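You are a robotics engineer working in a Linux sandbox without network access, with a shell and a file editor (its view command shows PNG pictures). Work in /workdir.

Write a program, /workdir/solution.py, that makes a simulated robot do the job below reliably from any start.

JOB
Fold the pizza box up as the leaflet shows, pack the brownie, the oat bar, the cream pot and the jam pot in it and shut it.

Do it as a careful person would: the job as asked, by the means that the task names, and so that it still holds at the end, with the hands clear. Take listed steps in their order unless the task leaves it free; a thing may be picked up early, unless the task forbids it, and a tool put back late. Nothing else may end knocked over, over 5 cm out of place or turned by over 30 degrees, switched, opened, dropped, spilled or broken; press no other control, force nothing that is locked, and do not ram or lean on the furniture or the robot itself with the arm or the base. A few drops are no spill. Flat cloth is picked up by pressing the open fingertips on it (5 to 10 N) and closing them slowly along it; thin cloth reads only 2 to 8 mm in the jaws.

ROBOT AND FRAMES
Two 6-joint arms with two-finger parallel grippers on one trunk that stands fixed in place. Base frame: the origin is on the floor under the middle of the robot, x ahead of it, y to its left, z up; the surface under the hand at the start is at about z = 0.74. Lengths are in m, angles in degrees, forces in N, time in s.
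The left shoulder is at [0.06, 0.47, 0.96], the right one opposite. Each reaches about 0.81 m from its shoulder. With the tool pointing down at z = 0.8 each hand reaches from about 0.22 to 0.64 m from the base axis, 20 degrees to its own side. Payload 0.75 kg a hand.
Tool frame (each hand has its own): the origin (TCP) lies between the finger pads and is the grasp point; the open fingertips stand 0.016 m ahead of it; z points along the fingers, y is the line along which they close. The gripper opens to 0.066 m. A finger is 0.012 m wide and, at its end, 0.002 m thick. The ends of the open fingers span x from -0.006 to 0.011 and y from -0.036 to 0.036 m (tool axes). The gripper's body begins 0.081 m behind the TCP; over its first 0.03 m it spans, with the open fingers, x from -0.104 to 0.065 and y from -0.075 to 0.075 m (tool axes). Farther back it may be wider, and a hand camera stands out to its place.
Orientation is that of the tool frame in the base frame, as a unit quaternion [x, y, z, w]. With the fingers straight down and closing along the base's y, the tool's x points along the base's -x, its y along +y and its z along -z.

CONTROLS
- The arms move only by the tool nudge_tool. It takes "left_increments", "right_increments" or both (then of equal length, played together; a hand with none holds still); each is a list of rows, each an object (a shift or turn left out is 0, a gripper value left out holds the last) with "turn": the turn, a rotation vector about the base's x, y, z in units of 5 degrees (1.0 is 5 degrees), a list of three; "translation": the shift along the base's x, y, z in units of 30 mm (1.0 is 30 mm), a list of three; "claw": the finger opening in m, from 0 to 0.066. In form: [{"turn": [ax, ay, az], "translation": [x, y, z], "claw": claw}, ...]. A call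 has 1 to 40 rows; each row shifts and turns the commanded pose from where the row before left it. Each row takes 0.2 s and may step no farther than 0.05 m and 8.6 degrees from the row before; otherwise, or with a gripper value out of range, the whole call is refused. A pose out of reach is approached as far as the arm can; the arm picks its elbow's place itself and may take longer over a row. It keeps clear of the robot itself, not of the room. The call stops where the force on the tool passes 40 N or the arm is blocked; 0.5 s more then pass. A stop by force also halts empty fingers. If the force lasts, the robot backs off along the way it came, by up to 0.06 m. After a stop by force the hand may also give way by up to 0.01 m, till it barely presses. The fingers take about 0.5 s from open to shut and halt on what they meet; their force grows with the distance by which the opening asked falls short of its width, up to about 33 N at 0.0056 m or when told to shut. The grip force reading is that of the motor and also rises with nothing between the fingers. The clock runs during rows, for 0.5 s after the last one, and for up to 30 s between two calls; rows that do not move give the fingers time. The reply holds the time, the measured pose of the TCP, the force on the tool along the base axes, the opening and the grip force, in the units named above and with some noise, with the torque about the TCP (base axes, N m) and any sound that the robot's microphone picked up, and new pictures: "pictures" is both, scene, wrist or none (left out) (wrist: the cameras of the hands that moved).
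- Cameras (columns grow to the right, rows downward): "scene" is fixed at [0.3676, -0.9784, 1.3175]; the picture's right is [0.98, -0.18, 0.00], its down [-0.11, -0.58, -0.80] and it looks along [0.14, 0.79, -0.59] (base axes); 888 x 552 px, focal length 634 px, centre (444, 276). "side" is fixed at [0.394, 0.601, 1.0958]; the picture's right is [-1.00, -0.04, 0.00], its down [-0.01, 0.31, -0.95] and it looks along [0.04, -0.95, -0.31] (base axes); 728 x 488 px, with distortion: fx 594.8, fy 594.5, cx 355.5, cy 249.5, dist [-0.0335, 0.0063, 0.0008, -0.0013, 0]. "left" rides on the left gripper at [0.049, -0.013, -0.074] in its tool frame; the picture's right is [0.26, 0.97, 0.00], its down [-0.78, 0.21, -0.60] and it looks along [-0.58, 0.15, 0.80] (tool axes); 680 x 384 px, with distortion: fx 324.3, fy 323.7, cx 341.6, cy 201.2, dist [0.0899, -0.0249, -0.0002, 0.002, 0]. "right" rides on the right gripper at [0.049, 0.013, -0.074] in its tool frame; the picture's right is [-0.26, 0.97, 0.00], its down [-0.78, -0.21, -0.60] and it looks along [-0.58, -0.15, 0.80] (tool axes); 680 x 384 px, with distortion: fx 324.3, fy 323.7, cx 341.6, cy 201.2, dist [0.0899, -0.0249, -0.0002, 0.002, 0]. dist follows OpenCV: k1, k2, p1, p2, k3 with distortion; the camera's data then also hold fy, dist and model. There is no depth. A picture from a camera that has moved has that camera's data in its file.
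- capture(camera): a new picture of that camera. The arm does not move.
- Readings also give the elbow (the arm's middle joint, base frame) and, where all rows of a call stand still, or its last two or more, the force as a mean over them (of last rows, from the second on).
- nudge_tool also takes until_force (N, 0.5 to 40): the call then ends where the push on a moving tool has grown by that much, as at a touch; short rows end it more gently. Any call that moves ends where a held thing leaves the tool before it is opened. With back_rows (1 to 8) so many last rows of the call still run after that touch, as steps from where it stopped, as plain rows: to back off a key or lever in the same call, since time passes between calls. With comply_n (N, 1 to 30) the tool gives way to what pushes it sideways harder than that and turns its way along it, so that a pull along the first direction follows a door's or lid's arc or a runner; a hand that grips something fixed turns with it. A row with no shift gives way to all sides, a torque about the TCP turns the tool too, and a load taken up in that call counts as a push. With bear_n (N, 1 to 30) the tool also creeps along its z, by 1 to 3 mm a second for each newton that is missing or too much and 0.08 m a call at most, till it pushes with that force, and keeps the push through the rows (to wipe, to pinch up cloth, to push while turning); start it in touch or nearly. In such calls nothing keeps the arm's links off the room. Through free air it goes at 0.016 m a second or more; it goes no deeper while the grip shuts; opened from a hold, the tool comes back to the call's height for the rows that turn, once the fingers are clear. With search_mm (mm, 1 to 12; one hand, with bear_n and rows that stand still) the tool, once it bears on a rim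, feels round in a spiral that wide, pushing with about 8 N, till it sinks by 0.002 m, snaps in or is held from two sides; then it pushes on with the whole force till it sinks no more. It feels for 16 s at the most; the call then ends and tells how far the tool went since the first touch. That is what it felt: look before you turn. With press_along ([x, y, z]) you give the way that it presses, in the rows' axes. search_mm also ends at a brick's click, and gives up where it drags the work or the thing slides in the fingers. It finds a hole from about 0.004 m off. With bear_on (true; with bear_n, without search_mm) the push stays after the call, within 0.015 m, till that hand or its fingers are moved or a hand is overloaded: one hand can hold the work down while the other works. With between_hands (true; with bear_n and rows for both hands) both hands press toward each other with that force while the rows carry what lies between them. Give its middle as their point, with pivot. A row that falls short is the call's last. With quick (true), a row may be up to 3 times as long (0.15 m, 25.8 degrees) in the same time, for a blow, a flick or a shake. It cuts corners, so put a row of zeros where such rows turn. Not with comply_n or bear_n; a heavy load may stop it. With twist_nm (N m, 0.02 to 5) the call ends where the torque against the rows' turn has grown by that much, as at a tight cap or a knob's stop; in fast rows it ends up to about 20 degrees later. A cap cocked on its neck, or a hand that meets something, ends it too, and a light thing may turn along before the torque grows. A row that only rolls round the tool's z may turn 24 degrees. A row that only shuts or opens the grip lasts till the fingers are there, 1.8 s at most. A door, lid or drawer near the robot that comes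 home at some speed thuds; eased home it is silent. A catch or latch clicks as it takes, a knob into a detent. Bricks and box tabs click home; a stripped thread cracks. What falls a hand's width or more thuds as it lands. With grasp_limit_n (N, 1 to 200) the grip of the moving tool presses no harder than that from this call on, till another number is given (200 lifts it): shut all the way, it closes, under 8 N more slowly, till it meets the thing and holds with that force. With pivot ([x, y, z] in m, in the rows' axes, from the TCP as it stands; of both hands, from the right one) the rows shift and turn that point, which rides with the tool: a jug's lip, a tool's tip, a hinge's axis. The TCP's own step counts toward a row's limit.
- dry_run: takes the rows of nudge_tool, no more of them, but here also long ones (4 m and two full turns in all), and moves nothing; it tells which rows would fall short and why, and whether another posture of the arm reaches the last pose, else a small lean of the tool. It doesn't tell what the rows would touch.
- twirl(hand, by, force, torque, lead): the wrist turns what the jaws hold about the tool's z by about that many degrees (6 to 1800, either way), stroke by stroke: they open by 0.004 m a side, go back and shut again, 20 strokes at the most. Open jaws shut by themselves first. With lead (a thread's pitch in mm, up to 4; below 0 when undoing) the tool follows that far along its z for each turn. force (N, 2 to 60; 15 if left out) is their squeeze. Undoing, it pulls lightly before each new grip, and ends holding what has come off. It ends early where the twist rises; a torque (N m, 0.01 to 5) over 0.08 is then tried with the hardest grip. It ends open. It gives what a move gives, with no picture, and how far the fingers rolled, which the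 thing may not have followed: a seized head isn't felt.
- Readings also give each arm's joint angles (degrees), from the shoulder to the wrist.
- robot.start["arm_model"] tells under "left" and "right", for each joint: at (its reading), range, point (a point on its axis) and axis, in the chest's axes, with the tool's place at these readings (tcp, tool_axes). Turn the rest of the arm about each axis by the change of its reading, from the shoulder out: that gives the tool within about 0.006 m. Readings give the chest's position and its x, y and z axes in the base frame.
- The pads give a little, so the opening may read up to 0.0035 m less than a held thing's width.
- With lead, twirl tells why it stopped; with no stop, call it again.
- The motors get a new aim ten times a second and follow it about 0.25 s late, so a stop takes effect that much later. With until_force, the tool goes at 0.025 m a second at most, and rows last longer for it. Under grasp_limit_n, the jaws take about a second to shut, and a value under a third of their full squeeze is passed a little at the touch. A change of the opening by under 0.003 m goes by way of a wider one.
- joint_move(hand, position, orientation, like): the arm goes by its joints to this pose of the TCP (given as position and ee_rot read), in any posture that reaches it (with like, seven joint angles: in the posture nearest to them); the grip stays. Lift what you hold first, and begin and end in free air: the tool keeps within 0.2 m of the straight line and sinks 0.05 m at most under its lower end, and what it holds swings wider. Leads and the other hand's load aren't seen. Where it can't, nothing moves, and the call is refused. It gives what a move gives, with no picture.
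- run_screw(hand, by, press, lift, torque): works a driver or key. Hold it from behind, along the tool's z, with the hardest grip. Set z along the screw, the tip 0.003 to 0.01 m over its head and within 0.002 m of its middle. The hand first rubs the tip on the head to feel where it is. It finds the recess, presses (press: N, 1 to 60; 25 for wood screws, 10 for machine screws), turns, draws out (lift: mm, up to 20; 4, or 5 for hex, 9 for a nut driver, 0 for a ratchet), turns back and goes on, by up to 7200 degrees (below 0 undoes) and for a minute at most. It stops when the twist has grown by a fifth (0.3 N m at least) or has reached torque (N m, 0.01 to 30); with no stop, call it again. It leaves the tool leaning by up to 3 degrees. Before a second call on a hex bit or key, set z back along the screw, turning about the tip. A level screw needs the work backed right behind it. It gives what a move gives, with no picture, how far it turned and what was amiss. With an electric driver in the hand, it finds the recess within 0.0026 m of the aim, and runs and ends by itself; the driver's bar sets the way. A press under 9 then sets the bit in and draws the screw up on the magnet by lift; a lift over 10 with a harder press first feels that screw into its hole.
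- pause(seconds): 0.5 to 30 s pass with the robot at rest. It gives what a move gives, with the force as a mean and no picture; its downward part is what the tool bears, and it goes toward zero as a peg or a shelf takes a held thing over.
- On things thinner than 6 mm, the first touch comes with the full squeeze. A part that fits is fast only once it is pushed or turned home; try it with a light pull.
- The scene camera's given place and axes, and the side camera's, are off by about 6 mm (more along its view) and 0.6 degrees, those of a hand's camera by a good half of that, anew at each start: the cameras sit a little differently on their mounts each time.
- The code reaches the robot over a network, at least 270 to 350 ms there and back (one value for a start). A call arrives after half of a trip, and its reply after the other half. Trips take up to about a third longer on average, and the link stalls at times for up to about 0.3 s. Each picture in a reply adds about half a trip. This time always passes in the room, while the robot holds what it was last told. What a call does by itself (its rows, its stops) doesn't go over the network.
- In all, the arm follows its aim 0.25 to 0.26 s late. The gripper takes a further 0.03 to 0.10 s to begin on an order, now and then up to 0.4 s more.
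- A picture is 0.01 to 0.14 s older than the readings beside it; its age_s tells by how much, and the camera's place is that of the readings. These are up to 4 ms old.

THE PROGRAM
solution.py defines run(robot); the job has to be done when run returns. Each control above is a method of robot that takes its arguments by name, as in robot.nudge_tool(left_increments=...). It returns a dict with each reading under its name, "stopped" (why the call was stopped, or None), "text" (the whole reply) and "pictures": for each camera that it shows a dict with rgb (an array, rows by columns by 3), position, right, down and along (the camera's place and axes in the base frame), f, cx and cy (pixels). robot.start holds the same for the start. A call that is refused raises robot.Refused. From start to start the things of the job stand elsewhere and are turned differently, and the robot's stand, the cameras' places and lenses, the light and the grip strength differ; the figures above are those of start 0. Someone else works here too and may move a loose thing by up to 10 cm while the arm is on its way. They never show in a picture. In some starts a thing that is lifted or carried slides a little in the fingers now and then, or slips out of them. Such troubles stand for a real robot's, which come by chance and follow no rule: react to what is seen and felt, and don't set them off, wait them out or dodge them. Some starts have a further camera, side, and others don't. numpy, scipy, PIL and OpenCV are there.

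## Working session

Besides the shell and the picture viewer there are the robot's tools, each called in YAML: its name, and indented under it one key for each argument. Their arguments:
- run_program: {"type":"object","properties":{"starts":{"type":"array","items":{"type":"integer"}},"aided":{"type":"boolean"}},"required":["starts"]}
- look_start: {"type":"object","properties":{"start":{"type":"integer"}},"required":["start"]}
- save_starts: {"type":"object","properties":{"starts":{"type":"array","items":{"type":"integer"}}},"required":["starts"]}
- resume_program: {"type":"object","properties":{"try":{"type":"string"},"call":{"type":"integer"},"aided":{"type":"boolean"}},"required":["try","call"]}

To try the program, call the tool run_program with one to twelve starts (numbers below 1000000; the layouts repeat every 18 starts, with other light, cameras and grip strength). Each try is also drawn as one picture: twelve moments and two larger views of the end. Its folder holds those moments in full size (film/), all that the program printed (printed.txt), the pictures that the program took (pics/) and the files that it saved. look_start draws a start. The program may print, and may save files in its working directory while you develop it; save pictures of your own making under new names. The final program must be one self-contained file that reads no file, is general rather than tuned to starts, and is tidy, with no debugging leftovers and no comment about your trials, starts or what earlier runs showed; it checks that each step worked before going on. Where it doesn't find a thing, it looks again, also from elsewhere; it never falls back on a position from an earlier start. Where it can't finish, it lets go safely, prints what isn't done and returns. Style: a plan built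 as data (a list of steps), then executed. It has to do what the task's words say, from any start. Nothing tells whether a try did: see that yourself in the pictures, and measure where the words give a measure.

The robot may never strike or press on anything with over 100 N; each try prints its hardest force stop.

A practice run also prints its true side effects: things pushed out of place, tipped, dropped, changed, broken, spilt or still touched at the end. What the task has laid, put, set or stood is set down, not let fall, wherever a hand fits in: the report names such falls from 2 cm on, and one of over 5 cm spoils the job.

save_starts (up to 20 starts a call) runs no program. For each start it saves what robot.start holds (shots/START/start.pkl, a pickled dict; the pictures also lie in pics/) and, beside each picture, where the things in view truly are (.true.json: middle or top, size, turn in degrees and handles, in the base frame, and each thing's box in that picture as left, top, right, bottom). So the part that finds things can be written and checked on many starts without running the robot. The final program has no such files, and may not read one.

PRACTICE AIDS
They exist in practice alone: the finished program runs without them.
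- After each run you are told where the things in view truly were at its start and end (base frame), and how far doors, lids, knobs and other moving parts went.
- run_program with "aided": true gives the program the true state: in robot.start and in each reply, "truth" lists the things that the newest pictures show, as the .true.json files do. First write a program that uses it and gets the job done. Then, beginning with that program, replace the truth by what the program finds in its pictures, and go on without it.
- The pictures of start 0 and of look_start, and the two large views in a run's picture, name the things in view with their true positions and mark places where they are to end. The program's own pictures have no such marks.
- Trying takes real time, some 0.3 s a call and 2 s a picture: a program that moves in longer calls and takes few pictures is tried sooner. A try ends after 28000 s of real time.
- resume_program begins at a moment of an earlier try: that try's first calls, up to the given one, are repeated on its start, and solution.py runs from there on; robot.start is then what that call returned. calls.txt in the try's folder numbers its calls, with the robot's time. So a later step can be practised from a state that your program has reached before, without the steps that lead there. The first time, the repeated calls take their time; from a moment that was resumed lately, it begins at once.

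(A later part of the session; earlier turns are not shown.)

```bash
cd /workdir/dev; cat src/m2_sight.py src/m3_arm.py
```

```text
class Picture:
    """A camera's picture, with the lens and the place that the robot reports for it."""

    def __init__(self, camera, data, joints=None, opening=OPEN):
        self.camera, self.rgb, self.joints, self.opening = camera, np.asarray(data['rgb']), joints, opening
        self.focal = vec(data['f'], data.get('fy', data['f']))
        self.centre = vec(data['cx'], data['cy'])
        self.dist = np.array(data.get('dist', np.zeros(5)), float)
        axes = Rotation.from_matrix(np.array([data['right'], data['down'], data['along']]).T).as_matrix()
        self.reported = Pose(1000 * np.array(data['position']), axes)
        self.size = vec(*self.rgb.shape[1::-1])
        self.blue = cv2.GaussianBlur(self.rgb[:, :, 2].astype(np.float32), (0, 0), 0.7)
        self.bright = np.percentile(self.blue, 97)
        self.glow = cv2.dilate(np.max(self.rgb, 2), np.ones((7, 7)))
        self.clear = np.ones(self.blue.shape, np.uint8)
        self.gaps = None

    def project(self, points):
        """Pixels of points given in the camera's axes."""
        xy = np.clip(points[..., :2] / np.maximum(points[..., 2:], 1), -1.5, 1.5)
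        k1, k2, p1, p2, k3 = self.dist
        r = (xy * xy).sum(-1, keepdims=True)
        skew = 2 * xy * (xy @ [p2, p1])[..., None] + r * [p2, p1]
        return (xy * (1 + r * (k1 + r * (k2 + r * k3))) + skew) * self.focal + self.centre

    def rays(self, pixels):
        xy = (pixels - self.centre) / self.focal
        for _ in range(5):
            rays = np.concatenate([xy, np.ones_like(xy[..., :1])], -1)
            xy = xy + (pixels - self.project(rays * 10)) / self.focal
        return unit(np.concatenate([xy, np.ones_like(xy[..., :1])], -1))

    def shows(self, pixels):
        inside = ((pixels > 5) & (pixels < self.size - 6)).all(-1)
        u, v = np.moveaxis(np.clip(pixels, 0, self.size - 1).astype(int), -1, 0)
        return inside & (self.clear[v, u] > 0)

    def lit(self, pixels):
        """Whether there is anything bright near these pixels."""
        u, v = np.moveaxis(np.clip(pixels, 0, self.size - 1).astype(int), -1, 0)
        return self.glow[v, u] > 0.3 * self.bright

    def gap(self, pixels, normals, most):
        """How far each pixel is from a white-to-dark edge that faces the way of its normal, as a share of most."""
        if self.gaps is None:
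            level = np.log(self.blue + 0.08 * self.bright)
            gx, gy = (cv2.Sobel(level, cv2.CV_32F, *d) / 8 for d in ((1, 0), (0, 1)))
            ridge = cv2.Canny((gx * 2000).astype(np.int16), (gy * 2000).astype(np.int16), 130, 200, L2gradient=True) > 0
            ridge &= (cv2.dilate(self.blue, np.ones((5, 5))) > 0.42 * self.bright) & (self.clear > 0)
            facing = np.degrees(np.arctan2(-gy, -gx))
            self.gaps = np.array([cv2.distanceTransform(np.uint8(~(ridge & (np.abs(wrap(facing - 22.5 * k)) < 28))), cv2.DIST_L2, 3) for k in range(16)])
        k = np.round(np.degrees(np.arctan2(normals[..., 1], normals[..., 0])) / 22.5).astype(int) % 16
        u, v = np.moveaxis(np.clip(pixels + 0.5, 0, self.size - 1).astype(int), -1, 0)
        return np.where(self.shows(pixels), np.minimum(self.gaps[k, v, u] / most, 1), 0.7)

    def edges(self, pixels, normals, reach, level=None):
        """The offset along each normal to a white-to-dark edge; whether there is one; whether the spot is lit."""
        steps = np.arange(-reach - 2, reach + 2.1, 0.5)
        line = pixels[:, None] + steps[None, :, None] * normals[:, None]
        value = map_coordinates(self.blue if level is None else level, [line[..., 1], line[..., 0]], order=1, mode='nearest')
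        before, after = value[:, :-8], value[:, 8:]
        slope = value[:, 3:-5] - value[:, 5:-3]
        good = (np.minimum(after, value[:, 6:-2]) < 0.72 * before) & (before > 0.35 * self.bright)
        k = (slope * good * (1 - 0.3 * np.abs(steps[4:-4]) / reach)).argmax(1)
        rows = np.arange(len(k))
        found = good[rows, k] & (k > 0) & (k < slope.shape[1] - 1)
        k = np.clip(k, 1, slope.shape[1] - 2)
        a, b, c = (slope[rows, k + i] for i in (-1, 0, 1))
        offset = steps[k + 4] + 0.5 * np.clip(0.5 * (a - c) / np.minimum(a - 2 * b + c, -1e-6), -1, 1)
        return offset, found, value.max(1) > 0.35 * self.bright


def against_wood(rgb):
    """How much lighter, redder and yellower than the table each pixel is, in logarithms."""
    red, green, blue = np.moveaxis(np.log(cv2.GaussianBlur(np.float32(rgb), (0, 0), 0.6) + 4), -1, 0)
    shades = np.dstack([red, red - green, green - blue])
    wood = (np.abs(shades - [4.9, 0.3, 0.39]) < [0.7, 0.12, 0.13]).all(-1)
    return shades - np.float32(np.median(shades[wood], 0) if wood.sum() > 500 else [4.9, 0.3, 0.39])


def finger_edges():
    """Points on the outline of the open fingertips as a hand's camera sees them, in the fingertips' frame."""
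    points, dark, along = [], [], []
    for s in (1, -1):
        high, low = vec(4.8, 32.7 * s, 0), vec(-4.8, 32.7 * s, 0)
        for a, b, inward in [(high, low, -Z), (low, low + vec(-4, s, -12), X), (high + vec(0.3, 1.2 * s, 0), high + vec(2.4, 7.5 * s, -12), -X)]:
            for share in np.linspace(0.2, 0.8, 6):
                points.append(a + share * (b - a))
                along.append(unit(b - a))
                dark.append(inward)
    return np.array(points), np.array(along), np.array(dark)


FINGER_POINT, FINGER_ALONG, FINGER_DARK = finger_edges()
FINGER_HULL = np.array([(6.8, 31, 2), (-6.5, 31, 2), (6.8, 36, 2), (18, 35, -62), (-28, 35, -62), (14, 74, -62), (-28, 74, -62)])


class Sight:
    """What the pictures tell, as one Kalman filter: the box's place and fold angles, and the errors of the
    arms' readings and of the cameras' mounts. Each picture's card edges are matched with a model of the blank."""

    def __init__(self, chains):
        self.chains, self.index, spread = chains, {}, []
        parts = [('box', [150, 150, 2, 30]), ('folds', [0.01] * len(NAMES)), ('scene', [8] * 3 + [0.7] * 3), ('shake', [0.3] * 3 + [0.08] * 3)]
        for hand in chains:
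            parts += [(hand, [3, 3, 5, 0.3, 0.3, 0.3]), (hand + ' foot', [4, 4, 4]),
                      (hand + ' joints', [0.8, 1, 1, 2, 2, 3.5]), (hand + ' sag', [0.001, 0.05, 0.05, 0.3, 0.3, 0.001])]
        for name, sigmas in parts:
            self.index[name] = np.arange(len(spread), len(spread) + len(sigmas))
            spread += sigmas
        self.x, self.P = np.zeros(len(spread)), np.diag(np.square(spread))
        self.x[self.index['box']] = 430, -220, 740, 180
        for hand in chains:
            self.x[self.index[hand + ' sag']] = 0, 0.08, 0, -0.25, -0.35, 0

    def __getitem__(self, name):
        return self.x[self.index[name]]

    def fold_index(self, name):
        return self.index['folds'][NAMES.index(name)]

    @property
    def box(self):
        return Pose(self['box'][:3], turn(Z, self['box'][3]))

    @property
    def angles(self):
        return dict(zip(NAMES, self['folds']))

    def bend(self, hand, q):
        """How far the true joint angles lie from their readings."""
        return self[hand + ' joints'] + self[hand + ' sag'] * self.chains[hand].weight(q)

    def hand(self, hand, q):
        """Where the fingertips truly are at these joint readings."""
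        return self.chains[hand].forward(q + self.bend(hand, q))[0] + self[hand + ' foot']

    def doubt(self, shift=0.0, spin=0.0, folds=None):
        """Allow for the box having moved, and for creases having changed by about so much: {panel: (angle, spread)}."""
        i = self.index['box']
        self.P[i, i] += np.square([shift, shift, 0, spin])
        for name, (angle, spread) in (folds or {}).items():
            i = self.fold_index(name)
            self.P[i, :] = self.P[:, i] = 0
            self.x[i], self.P[i, i] = angle, spread ** 2

    def mount(self, picture):
        """A hand camera's pose in the fingertips' frame."""
        given = self.chains[picture.camera].forward(picture.joints)[0].inv() @ picture.reported
        return given @ Pose(self[picture.camera][:3], turn(self[picture.camera][3:], 1))

    def eye(self, picture):
        if picture.joints is None:
            pose = picture.reported @ Pose(self['scene'][:3], turn(self['scene'][3:], 1))
        else:
            pose = self.hand(picture.camera, picture.joints) @ self.mount(picture)
        return pose @ Pose(self['shake'][:3], turn(self['shake'][3:], 1))

    def mask_fingers(self, picture):
        if picture.joints is not None:
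            for s in (1, -1):
                pixels = picture.project(self.mount(picture).inv()((FINGER_HULL + (picture.opening - OPEN) / 2 * Y) * [1, s, 1]))
                cv2.fillConvexPoly(picture.clear, cv2.convexHull(pixels.astype(np.int32)), 0)

    def outline(self, picture, among=None):
        """The model's white-to-dark edges in a picture: their numbers, places in the box frame, pixels, normals and brightness."""
        poses, eye = folded(self.angles), self.box.inv() @ self.eye(picture)
        n = np.arange(len(EDGE_PANEL)) if among is None else np.flatnonzero(among[EDGE_PANEL])
        R, p = (np.array([getattr(poses[name], part) for name in NAMES])[EDGE_PANEL[n]] for part in 'Rp')
        points = np.einsum('nij,nj->ni', R, EDGE_POINT[n]) + p
        local = eye.inv()(points)
        pixels = picture.project(local)
        run = picture.project(eye.inv()(points + np.einsum('nij,nj->ni', R, EDGE_ALONG[n]))) - pixels
        keep = picture.shows(pixels) & (local[:, 2] > 20) & (np.linalg.norm(run, axis=1) > 0.25 * picture.focal[0] / local[:, 2])
        n, points, pixels, normals = n[keep], points[keep], pixels[keep], unit(run[keep])[:, ::-1] * [1, -1]
        probes = pixels[:, None] + vec(-1.7, -0.5, 0.5, 1.7)[:, None] * normals[:, None]
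        bright, depth = (a.reshape(-1, 4) for a in cast(poses, eye.p, picture.rays(probes.reshape(-1, 2)) @ eye.R.T))
        white = bright > 0
        own = np.abs(depth[:, 1:3].min(1) - np.linalg.norm(points - eye.p, axis=1)) < 5
        keep = own & (white[:, 0] == white[:, 1]) & (white[:, 1] != white[:, 2]) & (white[:, 2] == white[:, 3])
        return n[keep], points[keep], pixels[keep], (normals * np.where(white[:, :1], 1, -1))[keep], bright[keep].max(1)

    def slopes(self, picture, n, points):
        """How the pixels of these model points move with each entry of the state."""
        box, eye, poses = self.box, self.eye(picture), folded(self.angles)
        world, degree = box(points), np.radians(1)
        moves = np.zeros((len(points), len(self.x), 3))
        i = self.index['box']
        moves[:, i[:3]] = np.eye(3)
        moves[:, i[3]] = degree * np.cross(Z, world - box.p)
        for k, name in enumerate(NAMES[1:], 1):
            hinge = box @ poses[name]
            moves[:, self.fold_index(name)] = degree * OWNERS[EDGE_PANEL[n], k, None] * np.cross(hinge.R @ PANELS[name].axis, world - hinge(PANELS[name].crease))
        if picture.joints is not None:
            hand = picture.camera
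            _, axes, joints = self.chains[hand].forward(picture.joints + self.bend(hand, picture.joints))
            moves[:, self.index[hand + ' foot']] = -np.eye(3)
            moves[:, self.index[hand + ' joints']] = -degree * np.cross(axes, world[:, None] - joints)
            moves[:, self.index[hand + ' sag']] = moves[:, self.index[hand + ' joints']] * self.chains[hand].weight(picture.joints)[:, None]
        return self.lens_slopes(picture, eye.inv()(world), moves @ eye.R, (picture.camera, 'shake'))

    def lens_slopes(self, picture, local, moves, mounts):
        for name in mounts:
            moves[:, self.index[name][:3]] = -np.eye(3)
            moves[:, self.index[name][3:]] = -np.radians(1) * np.cross(np.eye(3), local[:, None])
        lens = np.stack([picture.project(local + 0.5 * d) - picture.project(local - 0.5 * d) for d in np.eye(3)], 1)
        return moves @ lens

    def correct(self, prior, slopes, offsets, weights):
        """One step of the iterated update; returns the covariance that goes with it."""
        info = np.linalg.inv(self.P) + slopes.T @ (weights[:, None] * slopes)
        self.x = prior + np.linalg.solve(info, slopes.T @ (weights * (offsets + slopes @ (self.x - prior))))
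        return np.linalg.inv(info)

    def see_fingers(self, picture):
        """Place a hand's camera on its hand by where it shows the open fingertips."""
        prior, level = self.x.copy(), cv2.GaussianBlur(np.float32(picture.rgb.max(2)), (0, 0), 0.7)
        for reach in (20, 12, 6, 3, 2):
            back = self.mount(picture).inv()
            pixels = picture.project(back(FINGER_POINT))
            normals = unit(picture.project(back(FINGER_POINT + FINGER_ALONG)) - pixels)[:, ::-1] * [1, -1]
            normals *= np.sign(((picture.project(back(FINGER_POINT + FINGER_DARK)) - pixels) * normals).sum(1))[:, None]
            offsets, found, _ = picture.edges(pixels, normals, reach, level)
            slopes = self.lens_slopes(picture, back(FINGER_POINT), np.zeros((len(pixels), len(self.x), 3)), (picture.camera,))
            after = self.correct(prior, np.einsum('ndk,nk->nd', slopes, normals), offsets, 0.3 * found / (1 + (3 * offsets / reach) ** 2))
        if found.mean() < 0.75 or np.median(np.abs(offsets)) > 0.8:
            self.x = prior
            return False
        self.P = after
        return True

    def search(self, picture, prior, among):
        """Move the state to where the model's edges lie best on the picture's, within what is in doubt."""
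        n, points, pixels, normals, _ = self.outline(picture, among)
        if len(n) < 12:
            return
        some = np.linspace(0, len(n) - 1, min(len(n), 160)).astype(int)
        pixels, normals, root = pixels[some], normals[some], np.linalg.cholesky(self.P)
        slopes = np.einsum('ndk,de->nke', self.slopes(picture, n[some], points[some]), root)
        _, strength, modes = np.linalg.svd(slopes.reshape(-1, len(root)), full_matrices=False)
        strength /= np.sqrt(len(some))
        modes = modes[strength > 1]
        if not len(modes):
            return
        slopes, random = slopes @ modes.T, np.random.default_rng(len(n))
        here = modes @ np.linalg.solve(root, self.x - prior)
        best = np.zeros((1, len(modes)))
        for spread in np.geomspace(1.3 * strength[0], 1, 7):
            trials = best[random.integers(len(best), size=900)] + random.normal(size=(900, len(modes))) * np.minimum(1, spread / strength[:len(modes)])
            trials = np.vstack([best, trials])
            cost = picture.gap(pixels + np.einsum('nke,te->tnk', slopes, trials), normals, 3 + 0.6 * spread).mean(1)
            best = trials[np.argsort(cost + 0.004 * ((trials + here) ** 2).sum(1))[:20]]
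        self.x = self.x + root @ modes.T @ best[0]

    def update(self, picture, among=None, least=0.5):
        """Take in a picture. False, with nothing changed, if the model does not fit it."""
        i = self.index['shake']
        self.P[i, :] = self.P[:, i] = 0
        self.x[i], self.P[i, i] = 0, np.square([0.3] * 3 + [0.08] * 3)
        prior, self.shown = self.x.copy(), 0
        self.mask_fingers(picture)
        self.search(picture, prior, among)
        for reach in (8, 5, 3, 2.5, 2.5):
            n, points, pixels, normals, bright = self.outline(picture, among)
            if len(n) < 12:
                self.x = prior
                return False
            offsets, found, lit = picture.edges(pixels, normals, reach)
            slopes = np.einsum('ndk,nk->nd', self.slopes(picture, n, points), normals)
            after = self.correct(prior, slopes, offsets, 0.2 * found / (1 + (3 * offsets / reach) ** 2))
        near = found & (np.abs(offsets) < 1.5)
        self.shown = bright @ lit
        self.match = bright @ near / max(self.shown, 1), near.sum()
        if bright @ near < max(12, least * self.shown):
            self.x = prior
            return False
        self.P = after
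        return True

    def find_box(self, picture, span, spin, among=None):
        """Look for the box, folded as it is, anywhere within span and spin of where it was thought to be."""
        _, points, pixels, normals, _ = self.outline(picture, among)
        some = np.linspace(0, len(points) - 1, 100).astype(int)
        back, origin, places = self.eye(picture).inv(), self['box'], []
        shifts = np.mgrid[-span:span + 1:10, -span:span + 1:10, 0:1].reshape(3, -1).T + origin[:3]
        for change in np.arange(-spin, spin + 1, 3):
            trial = picture.project(back(shifts[:, None] + points[some] @ turn(Z, origin[3] + change).T))
            cost = picture.gap(trial, normals[some] @ turn(Z, change)[:2, :2], 12).mean(1)
            places.append((cost.min(), *shifts[cost.argmin()], origin[3] + change))
        x, P, i = self.x, self.P, self.index['box'][[0, 1, 3]]
        for _, *place in sorted(places)[:4]:
            self.x, self.P = x.copy(), P.copy()
            self.x[self.index['box']] = place
            self.P[i, :] = self.P[:, i] = 0
            self.P[i, i] = np.square([12, 12, 3])
            if self.update(picture, among):
                return True
        self.x, self.P = x, P
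        return False

    def scan(self, pictures, name, low, high, among):
        """Try a crease at all angles in a range; keep the one that the pictures bear out best."""
        i, angles, scores = self.fold_index(name), np.arange(low, high + 1, 2.0), []
        for self.x[i] in angles:
            score = 0
            for picture in pictures:
                n, _, pixels, normals, _ = self.outline(picture, among)
                near = picture.joints is not None
                lit = picture.lit(pixels)
                score += (1 if near else 0.5) * (lit * (0.6 - picture.gap(pixels, normals, 7 if near else 3))).sum()
            scores.append(score)
        self.doubt(folds={name: (angles[np.argmax(scores)], 2.5)})
        self.scores = angles, np.array(scores)
        return max(scores)

    @staticmethod
    def moved(ranges):
        """For each panel, which of these creases move it."""
        return OWNERS[:, [name in ranges for name in NAMES]]

    def observe(self, pictures, ranges, shift):
        """Take in pictures after the box may have slid by about shift, and creases may have moved within ranges.
        False if one of them shows enough of the box's place and does not fit."""
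        names, moved = [name for name in NAMES if name in ranges], self.moved(ranges)
        self.doubt(shift, shift / 4, {name: (np.clip(self.angles[name], *ranges[name]), 0.01) for name in names})
        found = [(self.update(picture, ~moved.any(1), 0.38 if names else 0.45), self.shown > 60) for picture in pictures]
        if not any(fits for fits, _ in found) or found[0] == (False, True):
            return False
        for k, name in enumerate(names):
            self.scan(pictures, name, *ranges[name], moved[:, k] & ~moved[:, k + 1:].any(1))
        return not names or any([self.update(picture, least=0.45) for picture in pictures])


FRICTION = vec(0.15, 0.75, 0.4, 0.1, 0.15, 0.15)
STIFFNESS = vec(2.2, 4.4, 4, 1.35, 2.5, 0.18)
# Rays of the right hand's camera in the tool's axes: its middle, and one that passes clear of the fingers.
AHEAD, ABOVE_TIPS = vec(-0.58, -0.15, 0.8), vec(-0.33, -0.09, 0.94)


def down(azimuth):
    """Fingers straight down, with the camera's side toward this azimuth."""
    return turn(Z, azimuth) @ np.diag([1.0, -1, -1])


class Arm:
    """Moves one hand's fingertips to true poses in the base frame, allowing for the joints' errors, friction and give."""

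    def __init__(self, job, name):
        self.job, self.name, self.chain = job, name, job.sight.chains[name]
        self.slack = np.zeros(6)
        self.claw = self.claw_sent = self.width
        self.anchor()

    def reading(self, name):
        return np.array(self.job.reply[f'{self.name}_{name}'])

    @property
    def q(self):
        tool = Pose(1000 * self.reading('position'), Rotation.from_quat(self.reading('ee_rot')).as_matrix())
        return self.chain.inverse(tool @ Pose(TIP), self.reading('joint angles')[Chain.JOINTS])[0]

    @property
    def pose(self):
        return self.job.sight.hand(self.name, self.q)

    @property
    def width(self):
        return 1000 * float(self.reading('gripper_width'))

    def anchor(self):
        """Reckon the next move from where the hand has come to rest."""
        self.q_goal, self.goal, self.load = self.q, self.pose, np.zeros(6)
        self.aim = self.chain.forward(self.q_goal + FRICTION * self.slack)[0]

    def solve(self, pose, q=None):
        """The joint readings at which the fingertips have this pose, and how far they miss it."""
        sight, miss = self.job.sight, 0
        if q is None:
            way = pose.p - 200 * pose.R[:, 2] - self.chain.points[0]
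            mirror = np.sign(self.chain.axes[0, 2])
            q = vec(mirror * np.degrees(np.arctan2(way[1], way[0])), 25, 80, 0, 70, 0)
            q[5] = mirror * rotvec(self.chain.forward(q)[0].R.T @ pose.R)[2]
        for _ in range(2):
            bend = sight.bend(self.name, q)
            q, miss = self.chain.inverse(pose + -sight[self.name + ' foot'], q + bend)
            q = q - bend
        return q, miss

    def reaches(self, pose):
        """Whether the pose is in easy reach."""
        q, miss = self.solve(pose)
        return miss < 1 and q[2] > 36

    def easier(self, path):
        """Which of two ways round, 1 or -1, the wrist takes a path with less strain."""
        return min((1, -1), key=lambda side: max(abs(q[5]) + 100 * miss for q, miss in map(self.solve, path(side))))

    def facing(self, target, R, distance, ray=AHEAD):
        """A pose in reach from which the hand's camera has a point in view, along this ray."""
        pose = Pose(target - R @ ((distance * ray + vec(46, 13, -90)) * [1, 1 if self.name == 'right' else -1, 1]), R)
        for _ in range(15):
            if not self.reaches(pose):
                pose += 20 * unit((self.chain.points[0] - pose.p) * [1, 1, 0])
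        return pose

    def rows_to(self, q, claw):
        """The rows that take the command on to these joint readings. Small changes of the opening are held back, since the jaws would open wide for them."""
        self.slack = np.clip(self.slack + (q - self.q_goal) / 0.12, -1, 1)
        if self.load[2] < -10:
            self.slack[1] = max(self.slack[1], 0.2)
        pose, axes, points = self.chain.forward(q)
        give = (np.cross(axes, pose.p - points) @ self.load[:3] + axes @ self.load[3:]) / 1000 / STIFFNESS
        aim = self.chain.forward(q + FRICTION * self.slack + give)[0]
        shift, spin = aim(-TIP) - self.aim(-TIP), rotvec(aim.R @ self.aim.R.T)
        count = int(max(np.linalg.norm(shift) / 49, np.linalg.norm(spin) / 8.5)) + 1
        self.q_goal, self.aim = q, aim
        row, claw = {'translation': (shift / count / 30).tolist(), 'turn': (spin / count / 5).tolist()}, float(np.clip(claw, 0, OPEN))
        if abs(claw - self.claw_sent) > 3.05 or claw == OPEN:
            row['claw'], self.claw_sent = claw / 1000, claw
        return [row] * count

    def send(self, rows, free, **options):
        for first in range(0, len(rows), 40):
            reply = self.job.call('nudge_tool', **{self.name + '_increments': rows[first:first + 40]}, **options)
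            if reply['stopped']:
                self.slack, self.claw_sent = np.zeros(6), self.width
                break
        if free or reply['stopped']:
            self.anchor()
        return reply

    def move(self, *path, claw=None, step=30, spin=7, free=True, push=None, wait=0, **options):
        """Go straight from pose to pose; claw may list one opening for each. push is the force and the torque
        (N mm, about the fingertips) to put on what the fingers touch; in touch it lasts till another is given."""
        rows, stops, start = [], [], self.load
        end = push if push is not None else np.zeros(6) if free else start
        for pose, self.claw in zip(path, np.broadcast_to(self.claw if claw is None else claw, len(path))):
            count = int(max(np.linalg.norm(pose.p - self.goal.p) / step, np.linalg.norm(rotvec(pose.R @ self.goal.R.T)) / spin)) + 1
            stops += [(self.goal.toward(pose, i / count), self.claw) for i in range(1, count + 1)]
            self.goal = pose
        stops += stops[-1:] * wait
        for i, (pose, opening) in enumerate(stops, 1):
            q, miss = self.solve(pose, self.q_goal)
            if miss > 6:
                raise Trouble(f'the {self.name} hand cannot reach {pose.p.round()}')
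            self.load = start + (end - start) * min(1, i / min(3, len(stops)))
            rows += self.rows_to(q, opening)
        return self.send(rows, free, **options)

    def travel(self, pose, claw=None, height=850):
        """Go to a pose by the joints, through free air, with the fingertips at that height or higher on the way."""
        self.claw = self.claw if claw is None else claw
        q, miss = self.solve(pose)
        if miss > 2:
            raise Trouble(f'the {self.name} hand cannot reach {pose.p.round()}')
        stops = [self.solve(self.goal + max(0, height - self.goal.p[2]) * Z, self.q_goal)[0], self.solve(pose + max(0, height - pose.p[2]) * Z, q)[0], q]
        rows, self.goal, self.load = [], pose, np.zeros(6)
        for stop in stops:
            start = self.q_goal
            count = int(np.max(np.abs(stop - start) / [5, 5, 5, 7, 7, 7.5]) + 0.9)
            for i in range(1, count + 1):
                rows += self.rows_to(start + (stop - start) * i / count, self.claw)
        return self.send(rows or self.rows_to(q, self.claw), True)

    def park(self):
        """Get out of the other hand's way and out of the pictures."""
        pose = Pose([370, 520, 980], down(180)) if self.name == 'left' else Pose([330, -430, 1010], down(190))
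        if np.linalg.norm(self.goal.p - pose.p) > 30:
            self.travel(pose, claw=OPEN, height=900 if self.name == 'left' else 1000)

    def settle(self, pose, within=1.2, tries=3, **options):
        """Correct what the soft joints have left of a move."""
        for _ in range(tries):
            now = self.pose
            if np.linalg.norm(now.p - pose.p) < within and np.linalg.norm(rotvec(now.R @ pose.R.T)) < 0.6 * within:
                break
            self.move(pose, wait=1, **options)


class Cell:
    """The robot, its arms and what it has seen."""

    def __init__(self, robot):
        self.robot, self.reply = robot, robot.start
        chest = Pose(1000 * np.array(self.reply['chest position']), np.array(self.reply['chest axes']).T)
        self.sight = Sight({hand: Chain(self.reply['arm_model'][hand], chest) for hand in ('right', 'left')})
        self.right, self.left = Arm(self, 'right'), Arm(self, 'left')

    def call(self, control, **arguments):
        reply = getattr(self.robot, control)(**arguments)
        self.reply = {**self.reply, **reply}
        return reply

    def picture(self, camera):
        data = self.call('capture', camera=camera)['pictures'][camera]
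        if camera == 'scene':
            return Picture(camera, data)
        arm = getattr(self, camera)
        return Picture(camera, data, arm.q, arm.width)
```

```bash
cd /workdir/dev; cat src/m4_job.py src/m5_fold.py
```

```text
class Job(Cell):
    """The robot at work on the box."""

    def __init__(self, robot):
        super().__init__(robot)
        self.snacks, self.edge, self.station = snacks(), None, None

    def look(self, ranges=None, shift=6):
        """See where the box lies, and how the creases named stand within their ranges."""
        sight, ranges = self.sight, ranges or {}
        cameras = ['scene', 'right'] if sight.angles['back wall'] < 15 else ['right', 'scene'] if sight.angles['lid'] > 80 else ['right']
        for attempt in range(4):
            pictures = [self.picture(camera) for camera in cameras]
            if sight.observe(pictures, ranges, shift):
                return
            if sight.find_box(pictures[0], 130, 36, ~sight.moved(ranges).any(1)) and sight.observe(pictures, ranges, 3):
                return
            self.overlook(*[(0, 0), (60, -30), (-40, 30), (0, 0)][attempt])
        raise Trouble('the box cannot be made out')

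    def overlook(self, along=0, azimuth=0):
        """Bring the right hand's camera over the box, high enough to clear a lid that stands up."""
        box = self.sight.box
        self.right.travel(self.right.facing(box([0, along, 0]), box.R @ down(azimuth), 350, ABOVE_TIPS), claw=OPEN, height=1000 * (self.sight.angles['back wall'] > 15))

    def clear_way(self, arm):
        (self.left if arm is self.right else self.right).park()

    def look_down(self, ranges=None, shift=3):
        self.clear_way(self.right)
        self.overlook()
        self.look(ranges, shift)

    def hover(self, place, claw=OPEN):
        """Bring the right hand to a pose that goes with the box, and look; again if the box has been moved meanwhile."""
        for _ in range(3):
            pose = place()
            if np.linalg.norm(self.right.goal.p - pose.p) < 25 and np.linalg.norm(rotvec(self.right.goal.R @ pose.R.T)) < 8:
                return
            self.right.travel(pose, claw=claw)
            self.look(shift=2)
        raise Trouble('the box does not stay in its place')


VIEWS = {'right': [((0, 40), 0, (0, 0), 280), ((0, -80), 70, (0, 20), 200), ((0, 200), -70, (20, 0), 210), ((0, 130), 20, (0, -35), 200)],
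         'left': [((0, -60), -70, (0, 0), 360), ((0, -100), -120, (20, 0), 280), ((0, -100), -10, (25, 0), 260), ((0, -80), -60, (20, 15), 290)]}


def table_edge(sight, picture):
    """How far ahead the table's near edge lies: where its wood begins, to the right of the robot's middle."""
    xs, ys = np.meshgrid(np.arange(120, 420, 4), np.arange(-600, 100, 10))
    pixels = picture.project(sight.eye(picture).inv()(np.dstack([xs, ys, np.full(xs.shape, sight.box.p[2])])))
    u, v = np.moveaxis(np.clip(pixels, 0, picture.size - 1).astype(int), -1, 0)
    red, _, blue = np.moveaxis(cv2.blur(picture.rgb, (3, 3))[v, u].astype(float), -1, 0)
    wood = picture.shows(pixels) & (red > 1.45 * blue + 10) & (red > 0.3 * picture.bright)
    share = wood.mean(0)
    return xs[0, np.argmax(share > 0.35 * share.max())]


def card_share(job, picture, points):
    """At what share of these points, given in the box frame, a picture shows white card."""
    job.sight.mask_fingers(picture)
    pixels = picture.project((job.sight.eye(picture).inv() @ job.sight.box)(points))
    u, v = pixels[picture.shows(pixels)].astype(int).T
    light, _, yellow = against_wood(picture.rgb)[v, u].T
    return np.mean((light > -0.7) & (yellow < -0.17)) if len(u) else 0


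def survey(job):
    """Find the blank, and learn the right arm's errors from pictures of it taken in several postures."""
    sight, arm = job.sight, job.right
    job.left.park()
    for spot in ([330, -420, 1020], [300, -150, 1050], [350, -600, 1000]):
        arm.travel(Pose(spot, down(180)))
        scene = job.picture('scene')
        if sight.find_box(scene, 190, 54):
            break
    else:
        raise Trouble('the blank is not to be seen')
    job.edge = table_edge(sight, scene)
    calibrate(job, job.right)


def calibrate(job, arm):
    """Learn an arm's errors from pictures of the blank taken in several postures."""
    sight = job.sight
    for target, azimuth, lean, distance in VIEWS[arm.name]:
        arm.travel(arm.facing(sight.box([*target, 0]), sight.box.R @ turn([*lean, 0], 1) @ down(azimuth), distance))
        picture = job.picture(arm.name)
        sight.see_fingers(picture)
        if not sight.update(picture):
            job.look(shift=20)
FRONT = 'front wall', 'wall top', 'inner wall'
SIDES = 'right side', 'left side'
# For each flap: its length from the crease, where along the crease the hand takes it, and how far the hand may lean.
FLAPS = {'right side': (43.3, 0, 42), 'left side': (43.3, 0, 42), 'wall top': (47.7, 0, 42), 'front wall': (44.6, 0, 42),
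         'right lid wing': (35.8, 236, 39), 'left lid wing': (35.8, -236, 39), 'lid flap': (33.4, 0, 39)}


def wrench(force, lever, torque=0):
    return np.r_[force, np.cross(lever, force) + torque]


def in_steps(openings):
    """These openings, ending at the last one, with no change of under 3 mm."""
    steps = [openings[-1]]
    for opening in openings[-2::-1]:
        steps.append(opening if opening - steps[-1] > 3.2 else steps[-1])
    return steps[::-1]


class Section:
    """A cut across a crease, for the right hand to work in: u runs outward from the crease, v up from the table.
    The inner fingertip is the pin that holds the card down; the hand's lean is toward it."""

    def __init__(self, job, name):
        self.job, self.arm, self.name = job, job.right, name
        self.length, self.along, self.most = FLAPS[name]
        self.side = self.arm.easier(self.trial)

    def trial(self, side):
        self.side = side
        return [self.pose((-10, 4), lean, 50) for lean in (0, self.most)]

    @property
    def frame(self):
        panel = PANELS[self.name]
        R = np.array([panel.out, np.cross(Z, panel.out), Z]).T
        return self.job.sight.box @ Pose(panel.crease * [1, 1, 0] + self.along * R[:, 1], R)

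    def pose(self, pin, lean, opening):
        R = turn(-Y, lean)
        return self.frame @ Pose(vec(pin[0], 0, pin[1]) + R[:, 0] * opening / 2, R @ down(90 * self.side))

    def astride(self, angle, radius):
        """The pose with the fingers either side of the flap, reaching to that radius."""
        R = turn(-Y, angle - 90)
        return self.frame @ Pose(2.5 * Z + R[:, 2] * radius, R @ down(90 * self.side))

    def push(self, pose, at, press, inward=0, moment=0):
        frame = self.frame
        return wrench(frame.R @ vec(-inward, 0, -press), frame([at[0], 0, at[1]]) - pose.p, -moment * frame.R[:, 1])

    def tips(self):
        """Where the inner and the outer fingertip are."""
        now = self.frame.inv() @ self.arm.pose
        half = now.R[:, 1] * np.sign(now.R[0, 1]) * self.arm.width / 2
        return (now.p - half)[::2], (now.p + half)[::2]

    def outer_face(self, angle, radius):
        c, s = np.cos(np.radians(angle)), np.sin(np.radians(angle))
        return np.multiply.outer(radius, [c, s]) + CARD / 2 * vec(s, 1 - c)

    def opening(self, angle, inside, lean):
        """The opening at which the outer finger touches the flap."""
        c, s = np.cos(np.radians(lean)), np.sin(np.radians(lean))
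        points = self.outer_face(angle, np.linspace(0, self.length, 60)) - [-inside, CARD]
        depth = points @ [-s, c]
        return (points @ [c, s] - 0.087 * depth)[depth >= min(0, depth.max())].max()

    def descend(self, pose, wide=0):
        out = wide * self.frame.R[:, 0]
        self.arm.move(pose + 62 * Z + out, pose + 30 * Z + out, pose + 13 * Z, step=15)
        self.arm.settle(pose + 6 * Z, tries=2)
        self.arm.move(pose + 0.5 * Z, step=4, free=False)

    def bear(self, pin, lean, opening, press, inward=0, at=None, **options):
        pose = self.pose(pin, lean, opening)
        return self.arm.move(pose, push=self.push(pose, at or pin, press, inward), free=False, **options)


def prise(cut, inside):
    """Get the outer fingertip below the edge of a flap that lies flat: lift the edge a little by friction, let go,
    and use the gap that the crease leaves. Returns the pin's place and the lean with both fingertips down."""
    arm, pin = cut.arm, (-inside, CARD)
    cut.descend(cut.pose((-inside, 5), -4.3, OPEN))
    cut.bear((-inside, 5), -4.3, OPEN, 16, at=(OPEN - inside, 0), wait=2)
    table = cut.tips()[1][1]
    cut.bear(pin, -0.7, OPEN, 22, wait=1)
    card = cut.tips()[0][1]
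    pin, opening = (-inside, card), inside + cut.length - 2.5
    level = -np.degrees((card - table) / opening)
    cut.bear(pin, level, OPEN, 24, wait=2)
    cut.bear(pin, level, opening, 24, claw=opening - 14, wait=5, grasp_limit_n=8)
    opening = arm.width
    wide = min(OPEN, opening + 4)
    cut.bear(pin, level + 3.2 * cut.length / opening, opening, 24)
    cut.bear(pin, level + 3.2 * cut.length / opening, wide, 24, claw=wide, wait=2)
    cut.bear(pin, level, wide, 24, wait=1)
    return pin, level, opening


def bite(cut, inside, start, end):
    """Fold a flap from one angle to another with one hand: the pin holds the card, the outer finger takes
    the flap's edge, and the hand leans and shuts so as to follow it."""
    job, arm = cut.job, cut.arm
    most = min(cut.most, np.degrees(np.arcsin(min(1, 23 / inside))))
    while most > 15 and arm.solve(cut.pose((-inside - 8, 0), most, 20))[1] > 1:
        most -= 2
    press, inward = (24, 5) if start < 45 else (21, 3)
    if start == 0 and cut.name != 'front wall':
        pin, level, opening = prise(cut, inside)
    else:
        pin, level, opening = (-inside, 3.4), -2 if start < 12 else -0.5, cut.opening(start, inside, 0) - 1
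        cut.descend(cut.pose(pin, level, OPEN), 9 if start < 12 and cut.name == 'front wall' else 0)
        cut.bear(pin, level, OPEN, press, wait=2)
    if start < 25:
        cut.bear(pin, level, opening, press, inward, claw=opening - 13, wait=3, grasp_limit_n=11)
        if start < 12 and cut.name != 'front wall':
            inside = arm.width + 2 - cut.length
    angles = np.linspace(start, end, int((end - start) / 5) + 2)[1:]
    rising = np.minimum(most, level + 0.96 * cut.length / (cut.length + min(inside, 18)) * (angles - start))
    flat = [np.degrees(np.arctan2(*(cut.outer_face(angle, cut.length - 11) - pin)[::-1])) for angle in angles]
    leans = np.where(angles > 135, np.minimum(rising, flat), rising)
    openings = np.array([cut.opening(angle, inside, lean) - 1 for angle, lean in zip(angles, leans)])
    short = np.maximum(np.interp(rising, [8, 25], [7, 0.5 if start >= 12 else 7]), np.interp(angles, [90, 115, 150, 165], [0, 2.5, 2.5, 0]))
    claws = np.array(in_steps([arm.claw, *(openings - short)])[1:])
    for part, grip in ((rising <= 10, 10), ((rising > 10) & (rising <= 24), 7), ((rising > 24) & (rising < most), 4), (rising >= most, 7)):
        if part.any():
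            path, lean = [cut.pose(pin, *stage) for stage in zip(leans[part], openings[part])], leans[part][-1]
            reply = arm.move(*path, claw=claws[part], push=cut.push(path[-1], pin, press, inward, 100 + 3 * lean), free=False, grasp_limit_n=grip, wait=2 * part[-1])
            if reply['stopped']:
                break
    else:
        job.call('pause', seconds=8 if end > 100 else 2)
    if lean < most and end > 135:
        lean = most
        arm.move(cut.pose(pin, lean, arm.width), push=cut.push(arm.goal, pin, press), free=False, spin=4)
    wide = min(OPEN, max(arm.width + 12, cut.opening(0.62 * (end - 13.5), inside, lean) + 8))
    openings = np.linspace(arm.width, wide, max(2, int((wide - arm.width) / 5)) + 1)[1:]
    path = [arm.goal] * 3 + [cut.pose(pin, lean, opening) for opening in openings]
    arm.move(*path, claw=[arm.claw] * 3 + [*openings], push=cut.push(arm.goal, pin, 13), free=False, grasp_limit_n=5)
    arm.move(arm.goal, arm.goal + 3 * Z, arm.goal + 45 * turn(-cut.frame.R[:, 1], lean / 2) @ Z, cut.pose((-25, 85), 0, OPEN), claw=[wide] * 3 + [OPEN], grasp_limit_n=200)


def see_bent(job, name, start, end, others):
    """See where a crease has come to rest after being bent from start to end; others are the ranges of creases that moved with it."""
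    rest = max(start, 0.62 * (end - 13.5) + 3)
    job.sight.doubt(folds={name: (rest, 1)})
    job.look({name: (start - 6, rest + 17), **others}, 10)
    if start > 0 and job.sight.angles[name] < start - 2:
        job.look({name: (-2, start + 6)}, 2)


def fold(job, name, least, most):
    """Fold a flap, over to most at the farthest, till it stays at least so far up by itself."""
    sight = job.sight
    for _ in range(9):
        if sight.angles[name] >= least:
            return
        keep_station(job)
        cut = Section(job, name)
        job.hover(lambda: cut.pose((-25, 85), 0, OPEN))
        start = sight.angles[name] * (sight.angles[name] > 9)
        u, v = cut.outer_face(start, cut.length)
        inside = 4.5 if name == 'front wall' and start < 12 else min(22 if start < 12 else 46, 60.5 - u + 0.087 * v)
        rolled = start + 42 * (1 + min(inside, 18) / cut.length) + 4
        end = min(most, rolled if rolled < 80 else 130 if inside < 30 else 180)
        bite(cut, inside, start, end)
        if name in SIDES and end > 100:
            sight.doubt(folds={ear: (-9, 4) for ear in NAMES if PANELS[ear].parent == name})
        if name == 'wall top':
            sight.doubt(folds={'inner wall': (2, 2)})
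        see_bent(job, name, start, end, {side: (70, 90) for side in SIDES if name == 'front wall'})
    raise Trouble(f'the {name} does not stay up')


def swing_ear(job, name, start, end):
    """Turn an ear about its upright crease: the pin stands where the ear is to go, and the outer finger brings it there."""
    sight, arm = job.sight, job.right
    inward, back = -X * (1 if 'right' in name else -1), Y * (1 if 'front' in name else -1)
    hinge = -86.5 * inward - 88 * back
    top = hinge - 40 * np.cos(np.radians(sight.angles[PANELS[name].parent])) * inward

    def way(angle):
        return np.sin(np.radians(angle)) * inward - np.cos(np.radians(angle)) * back

    tilt, radius, beyond = (30, 42, 7) if end > 135 else (0, 36, 10)
    pin = hinge + radius * way(end + beyond) + (4 + tilt / 15) * Z
    angles, grips = np.linspace(start, end, 15), []
    for angle in angles:
        face = way(angle - 90)
        touch = top + (hinge - top) * min(1, max(0, (angle - 70) / 67)) + (radius - 6 + 6 * max(0, angle) / end) * way(angle) + 1.5 * face + pin * Z
        touch = touch + face * (12 - tilt / 5) * abs(np.cross(unit(touch - pin), face)[2]) * min(1, (end - angle) / 30)
        span = np.linalg.norm(touch - pin)
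        grips.append((unit(touch - pin), np.clip(span - 3.5 * min(1, span / 20), 3, OPEN)))
    ways, claws = [grip[0] for grip in grips], np.array(in_steps([grip[1] for grip in grips]))
    first = unit(ways[0] + 0.25 * (claws[0] > 50 and not tilt) * way(start - 90))

    def pose(line, opening, side):
        R = turn(np.cross(line, Z), 4) @ turn(line, tilt * np.cross(back, inward)[2])
        return sight.box @ Pose(pin + R @ line * opening / 2, R @ down(np.degrees(np.arctan2(line[1], line[0])) + 90 * side))

    def press(at):
        return wrench(-12 * Z, sight.box(pin) - at.p)

    side = arm.easier(lambda s: [pose(ways[i], claws[i], s) for i in (0, 7, 14)])
    job.hover(lambda: pose(first, OPEN, side) + 75 * Z)
    landing = pose(first, OPEN, side)
    arm.move(landing + 60 * Z, landing + 13 * Z, step=15)
    arm.settle(landing + 6 * Z, tries=2)
    arm.move(landing + 0.5 * Z, step=4, free=False)
    arm.move(landing, wait=2, push=press(landing), free=False)
    path = [pose(line, opening, side) for line, opening in zip(ways, claws)]
    arm.move(*path, claw=claws, push=press(path[-1]), free=False, wait=1, spin=5)
    job.call('pause', seconds=6 if end > 100 else 1)
    last = max(1, np.sum(angles < 0.62 * end - 12) - 1)
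    arm.move(*path[last:-1][::-1], claw=claws[last:-1][::-1], push=press(path[last]), free=False, wait=1)
    arm.move(arm.goal + 3 * Z, push=np.zeros(6), free=False)
    arm.move(arm.goal + 65 * Z, arm.goal + 75 * Z, claw=[arm.claw, OPEN], step=15)


def fold_ear(job, name, least, most):
    """Turn an ear in, over to most at the farthest, till it stays at least so far in by itself."""
    wall = PANELS[name].parent
    for _ in range(5):
        start = job.sight.angles[name]
        if start >= least:
            return
        keep_station(job)
        end = 78 if start < 12 else 130 if start < 62 else most
        swing_ear(job, name, min(start, -22) if start < 12 else start - 6, end)
        see_bent(job, name, start, end, {wall: np.clip(job.sight.angles[wall] + vec(-10, 9), 70, 91)})
    raise Trouble(f'the {name} does not stay in')


def set_station(job, x, y, yaw, within=28):
    """Choose where the box is to lie for the next creases to be in good reach; x counts from the table's edge."""
    job.station = vec(max(job.edge + x, 400), y, yaw, within)
    keep_station(job)


def make_room(job):
    """If the right side lies too near the robot or the table's edge for the hand, fold up the left side and draw the box away by that."""
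    if job.sight.box([136, 0, 0])[0] < max(job.edge - 10, 240):
        fold(job, 'left side', 70, 156)
        set_station(job, 165, -275, 175)


def keep_station(job):
    """Slide the box by a side to its station, if it has strayed."""
    sight, arm = job.sight, job.right
    side = 'right side' if sight.angles['right side'] > 60 else 'left side'
    if job.station is None:
        return
    target = Pose([*job.station[:2], sight.box.p[2]], turn(Z, job.station[2]))
    for _ in range(4):
        if np.linalg.norm(target.p[:2] - sight.box.p[:2]) < job.station[3] and abs(wrap(sight['box'][3] - job.station[2])) < job.station[3] / 3.5:
            return
        cut = Section(job, side)
        job.hover(lambda: cut.astride(90, 95))
        hold = cut.astride(sight.angles[side], 25)
        arm.move(hold + 40 * Z, hold, claw=30, step=10)
        arm.settle(hold)
        arm.move(arm.goal, claw=0, wait=3, free=False)
        arm.move(target @ sight.box.inv() @ hold, step=8, spin=3, free=False, wait=2)
        arm.move(arm.goal, claw=30, wait=3, free=False)
        sight.x[sight.index['box'][[0, 1, 3]]] = job.station[:3]
        arm.move(arm.goal + 40 * Z, cut.astride(90, 95), claw=[30, OPEN])
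        job.look({side: sight.angles[side] + vec(-8, 8)}, 12)
    raise Trouble('the box does not slide along')


def straighten(job, name):
    """Set a side wall upright again after its ears have pushed it out."""
    sight, arm = job.sight, job.right
    if sight.angles[name] >= 85:
        return
    cut = Section(job, name)
    job.hover(lambda: cut.astride(90, 95))
    hold = cut.astride(sight.angles[name], 25)
    arm.move(hold + 40 * Z, hold, claw=30, step=10)
    arm.move(arm.goal, claw=0, wait=3, free=False)
    arm.move(cut.astride(96, 24), spin=3, free=False, wait=3)
    arm.move(cut.astride(89, 25), cut.astride(89, 25), claw=[0, 30], spin=3, wait=3, free=False)
    arm.move(arm.goal + 40 * Z, cut.astride(90, 95), claw=[30, OPEN])
    job.look({name: (74, 96)})


def on_hook(wall, top, inner, radius):
    """A point on the inner wall's outer face, in the front wall's section."""
    return vec(0, CARD / 2) + 43.1 * polar(wall) + 7 * polar(wall + top) + radius * polar(wall + top + inner) + CARD / 2 * polar(wall + top + inner - 90)


def roll_over(cut):
    """Bring the inner wall over the ears with the inner finger, till the outer one can come down behind the front wall."""
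    job, arm, opening = cut.job, cut.arm, 58
    start = wall, top, inner = [job.sight.angles[name] for name in FRONT]

    def behind(angles, clear=0):
        way = sum(angles)
        lean = np.interp(way, [150, 178, 189], [30, 0, -12])
        return cut.pose(on_hook(*angles, 40.7) - 9 * polar(max(way, 150)) + 2 * polar(lean) + clear * polar(60), lean, opening)

    job.hover(lambda: behind(start, 30), claw=opening)
    arm.move(behind(start, 30), behind(start, 8), step=12, claw=opening)
    arm.settle(behind(start, 4))
    for angles in [(wall + 1, top + 12, 9), (62, top + 16, 10), (70, 80, 11), (80, 80, 13), (88, 82, 15), (91, 82, 16)]:
        if sum(angles) > sum(start):
            arm.move(behind(angles), step=4, wait=1)


def roll_down(cut):
    """With the outer finger behind the front wall, lead the inner wall down past the ears in a light pinch."""
    arm, press = cut.arm, 5
    arm.move(cut.pose((-37, 41), -12, 51), cut.pose((-38, 40), -12, 44), claw=[51, 44], step=3, wait=1)
    for height, lean, opening in [(34, -9, 39), (26, -5, 34), (17, 0, 28), (5, 7, 26)]:
        for _ in range(5):
            cut.bear((2 - opening, height), lean, opening, press, claw=0, grasp_limit_n=6, step=3, wait=1)
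            high = cut.tips()[0][1] - height
            press = np.clip(press + 0.7 * high, 0, 26)
            if high < 3:
                break


def pinch_home(cut):
    """Pinch the two walls together, rocking the hand till the inner one has scraped over the floor; press the tabs home and let go."""
    arm = cut.arm
    for lean, press, outward in [(7, -2, 0), (7, -2, 0), (18, -2, 0), (6, -2, 0), (18, -2, 0), (6, -2, 0), (-14, 10, 0), (-14, 22, 12), (-14, 22, 18), (7, -2, 0)]:
        pin = 2 - arm.width, max(6, -np.sin(np.radians(lean)) * arm.width)
        cut.bear(pin, lean, arm.width - 1, press, -outward, (2, 0) if lean < 0 else pin, claw=0, grasp_limit_n=200, spin=3, wait=4)
        if arm.width < 13 or arm.width > 31 and lean < 10:
            break
    if arm.width < 16:
        for press in (14, 22, 0):
            cut.bear((-7.4, 11), 0, 8.5, press, wait=3)
    arm.move(arm.goal, claw=arm.width + 11, wait=3, free=False)
    arm.move(arm.goal + 60 * Z, cut.pose((-25, 85), 0, OPEN), claw=[arm.claw, OPEN], step=12)


def lock_front(job):
    """Roll the front wall over the ears and lock its tabs in the floor. Left unlocked, it would lean out over the table."""
    sight = job.sight
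    for _ in range(4):
        for side in SIDES:
            straighten(job, side)
        cut = Section(job, 'front wall')
        roll_over(cut)
        roll_down(cut)
        pinch_home(cut)
        sight.doubt(folds={'front wall': (89.5, 0.5), 'wall top': (81, 1), 'inner wall': (99, 1), 'right front ear': (88, 2), 'left front ear': (88, 2)})
        job.look({side: (80, 94) for side in SIDES}, 12)
        leaning = folded({**sight.angles, 'front wall': 55})['front wall'](np.mgrid[-70:71:7, -133:-120:3, 0:1].reshape(3, -1).T)
        if card_share(job, job.picture('right'), leaning) < 0.4:
            return
        sight.doubt(folds={'front wall': (50, 1), 'wall top': (55, 1), 'inner wall': (12, 1), 'right front ear': (84, 2), 'left front ear': (84, 2)})
        job.look({'front wall': (35, 75), 'wall top': (10, 75), 'inner wall': (-2, 70)}, 6)
        keep_station(job)
    raise Trouble('the tabs do not stay in their slots')
```

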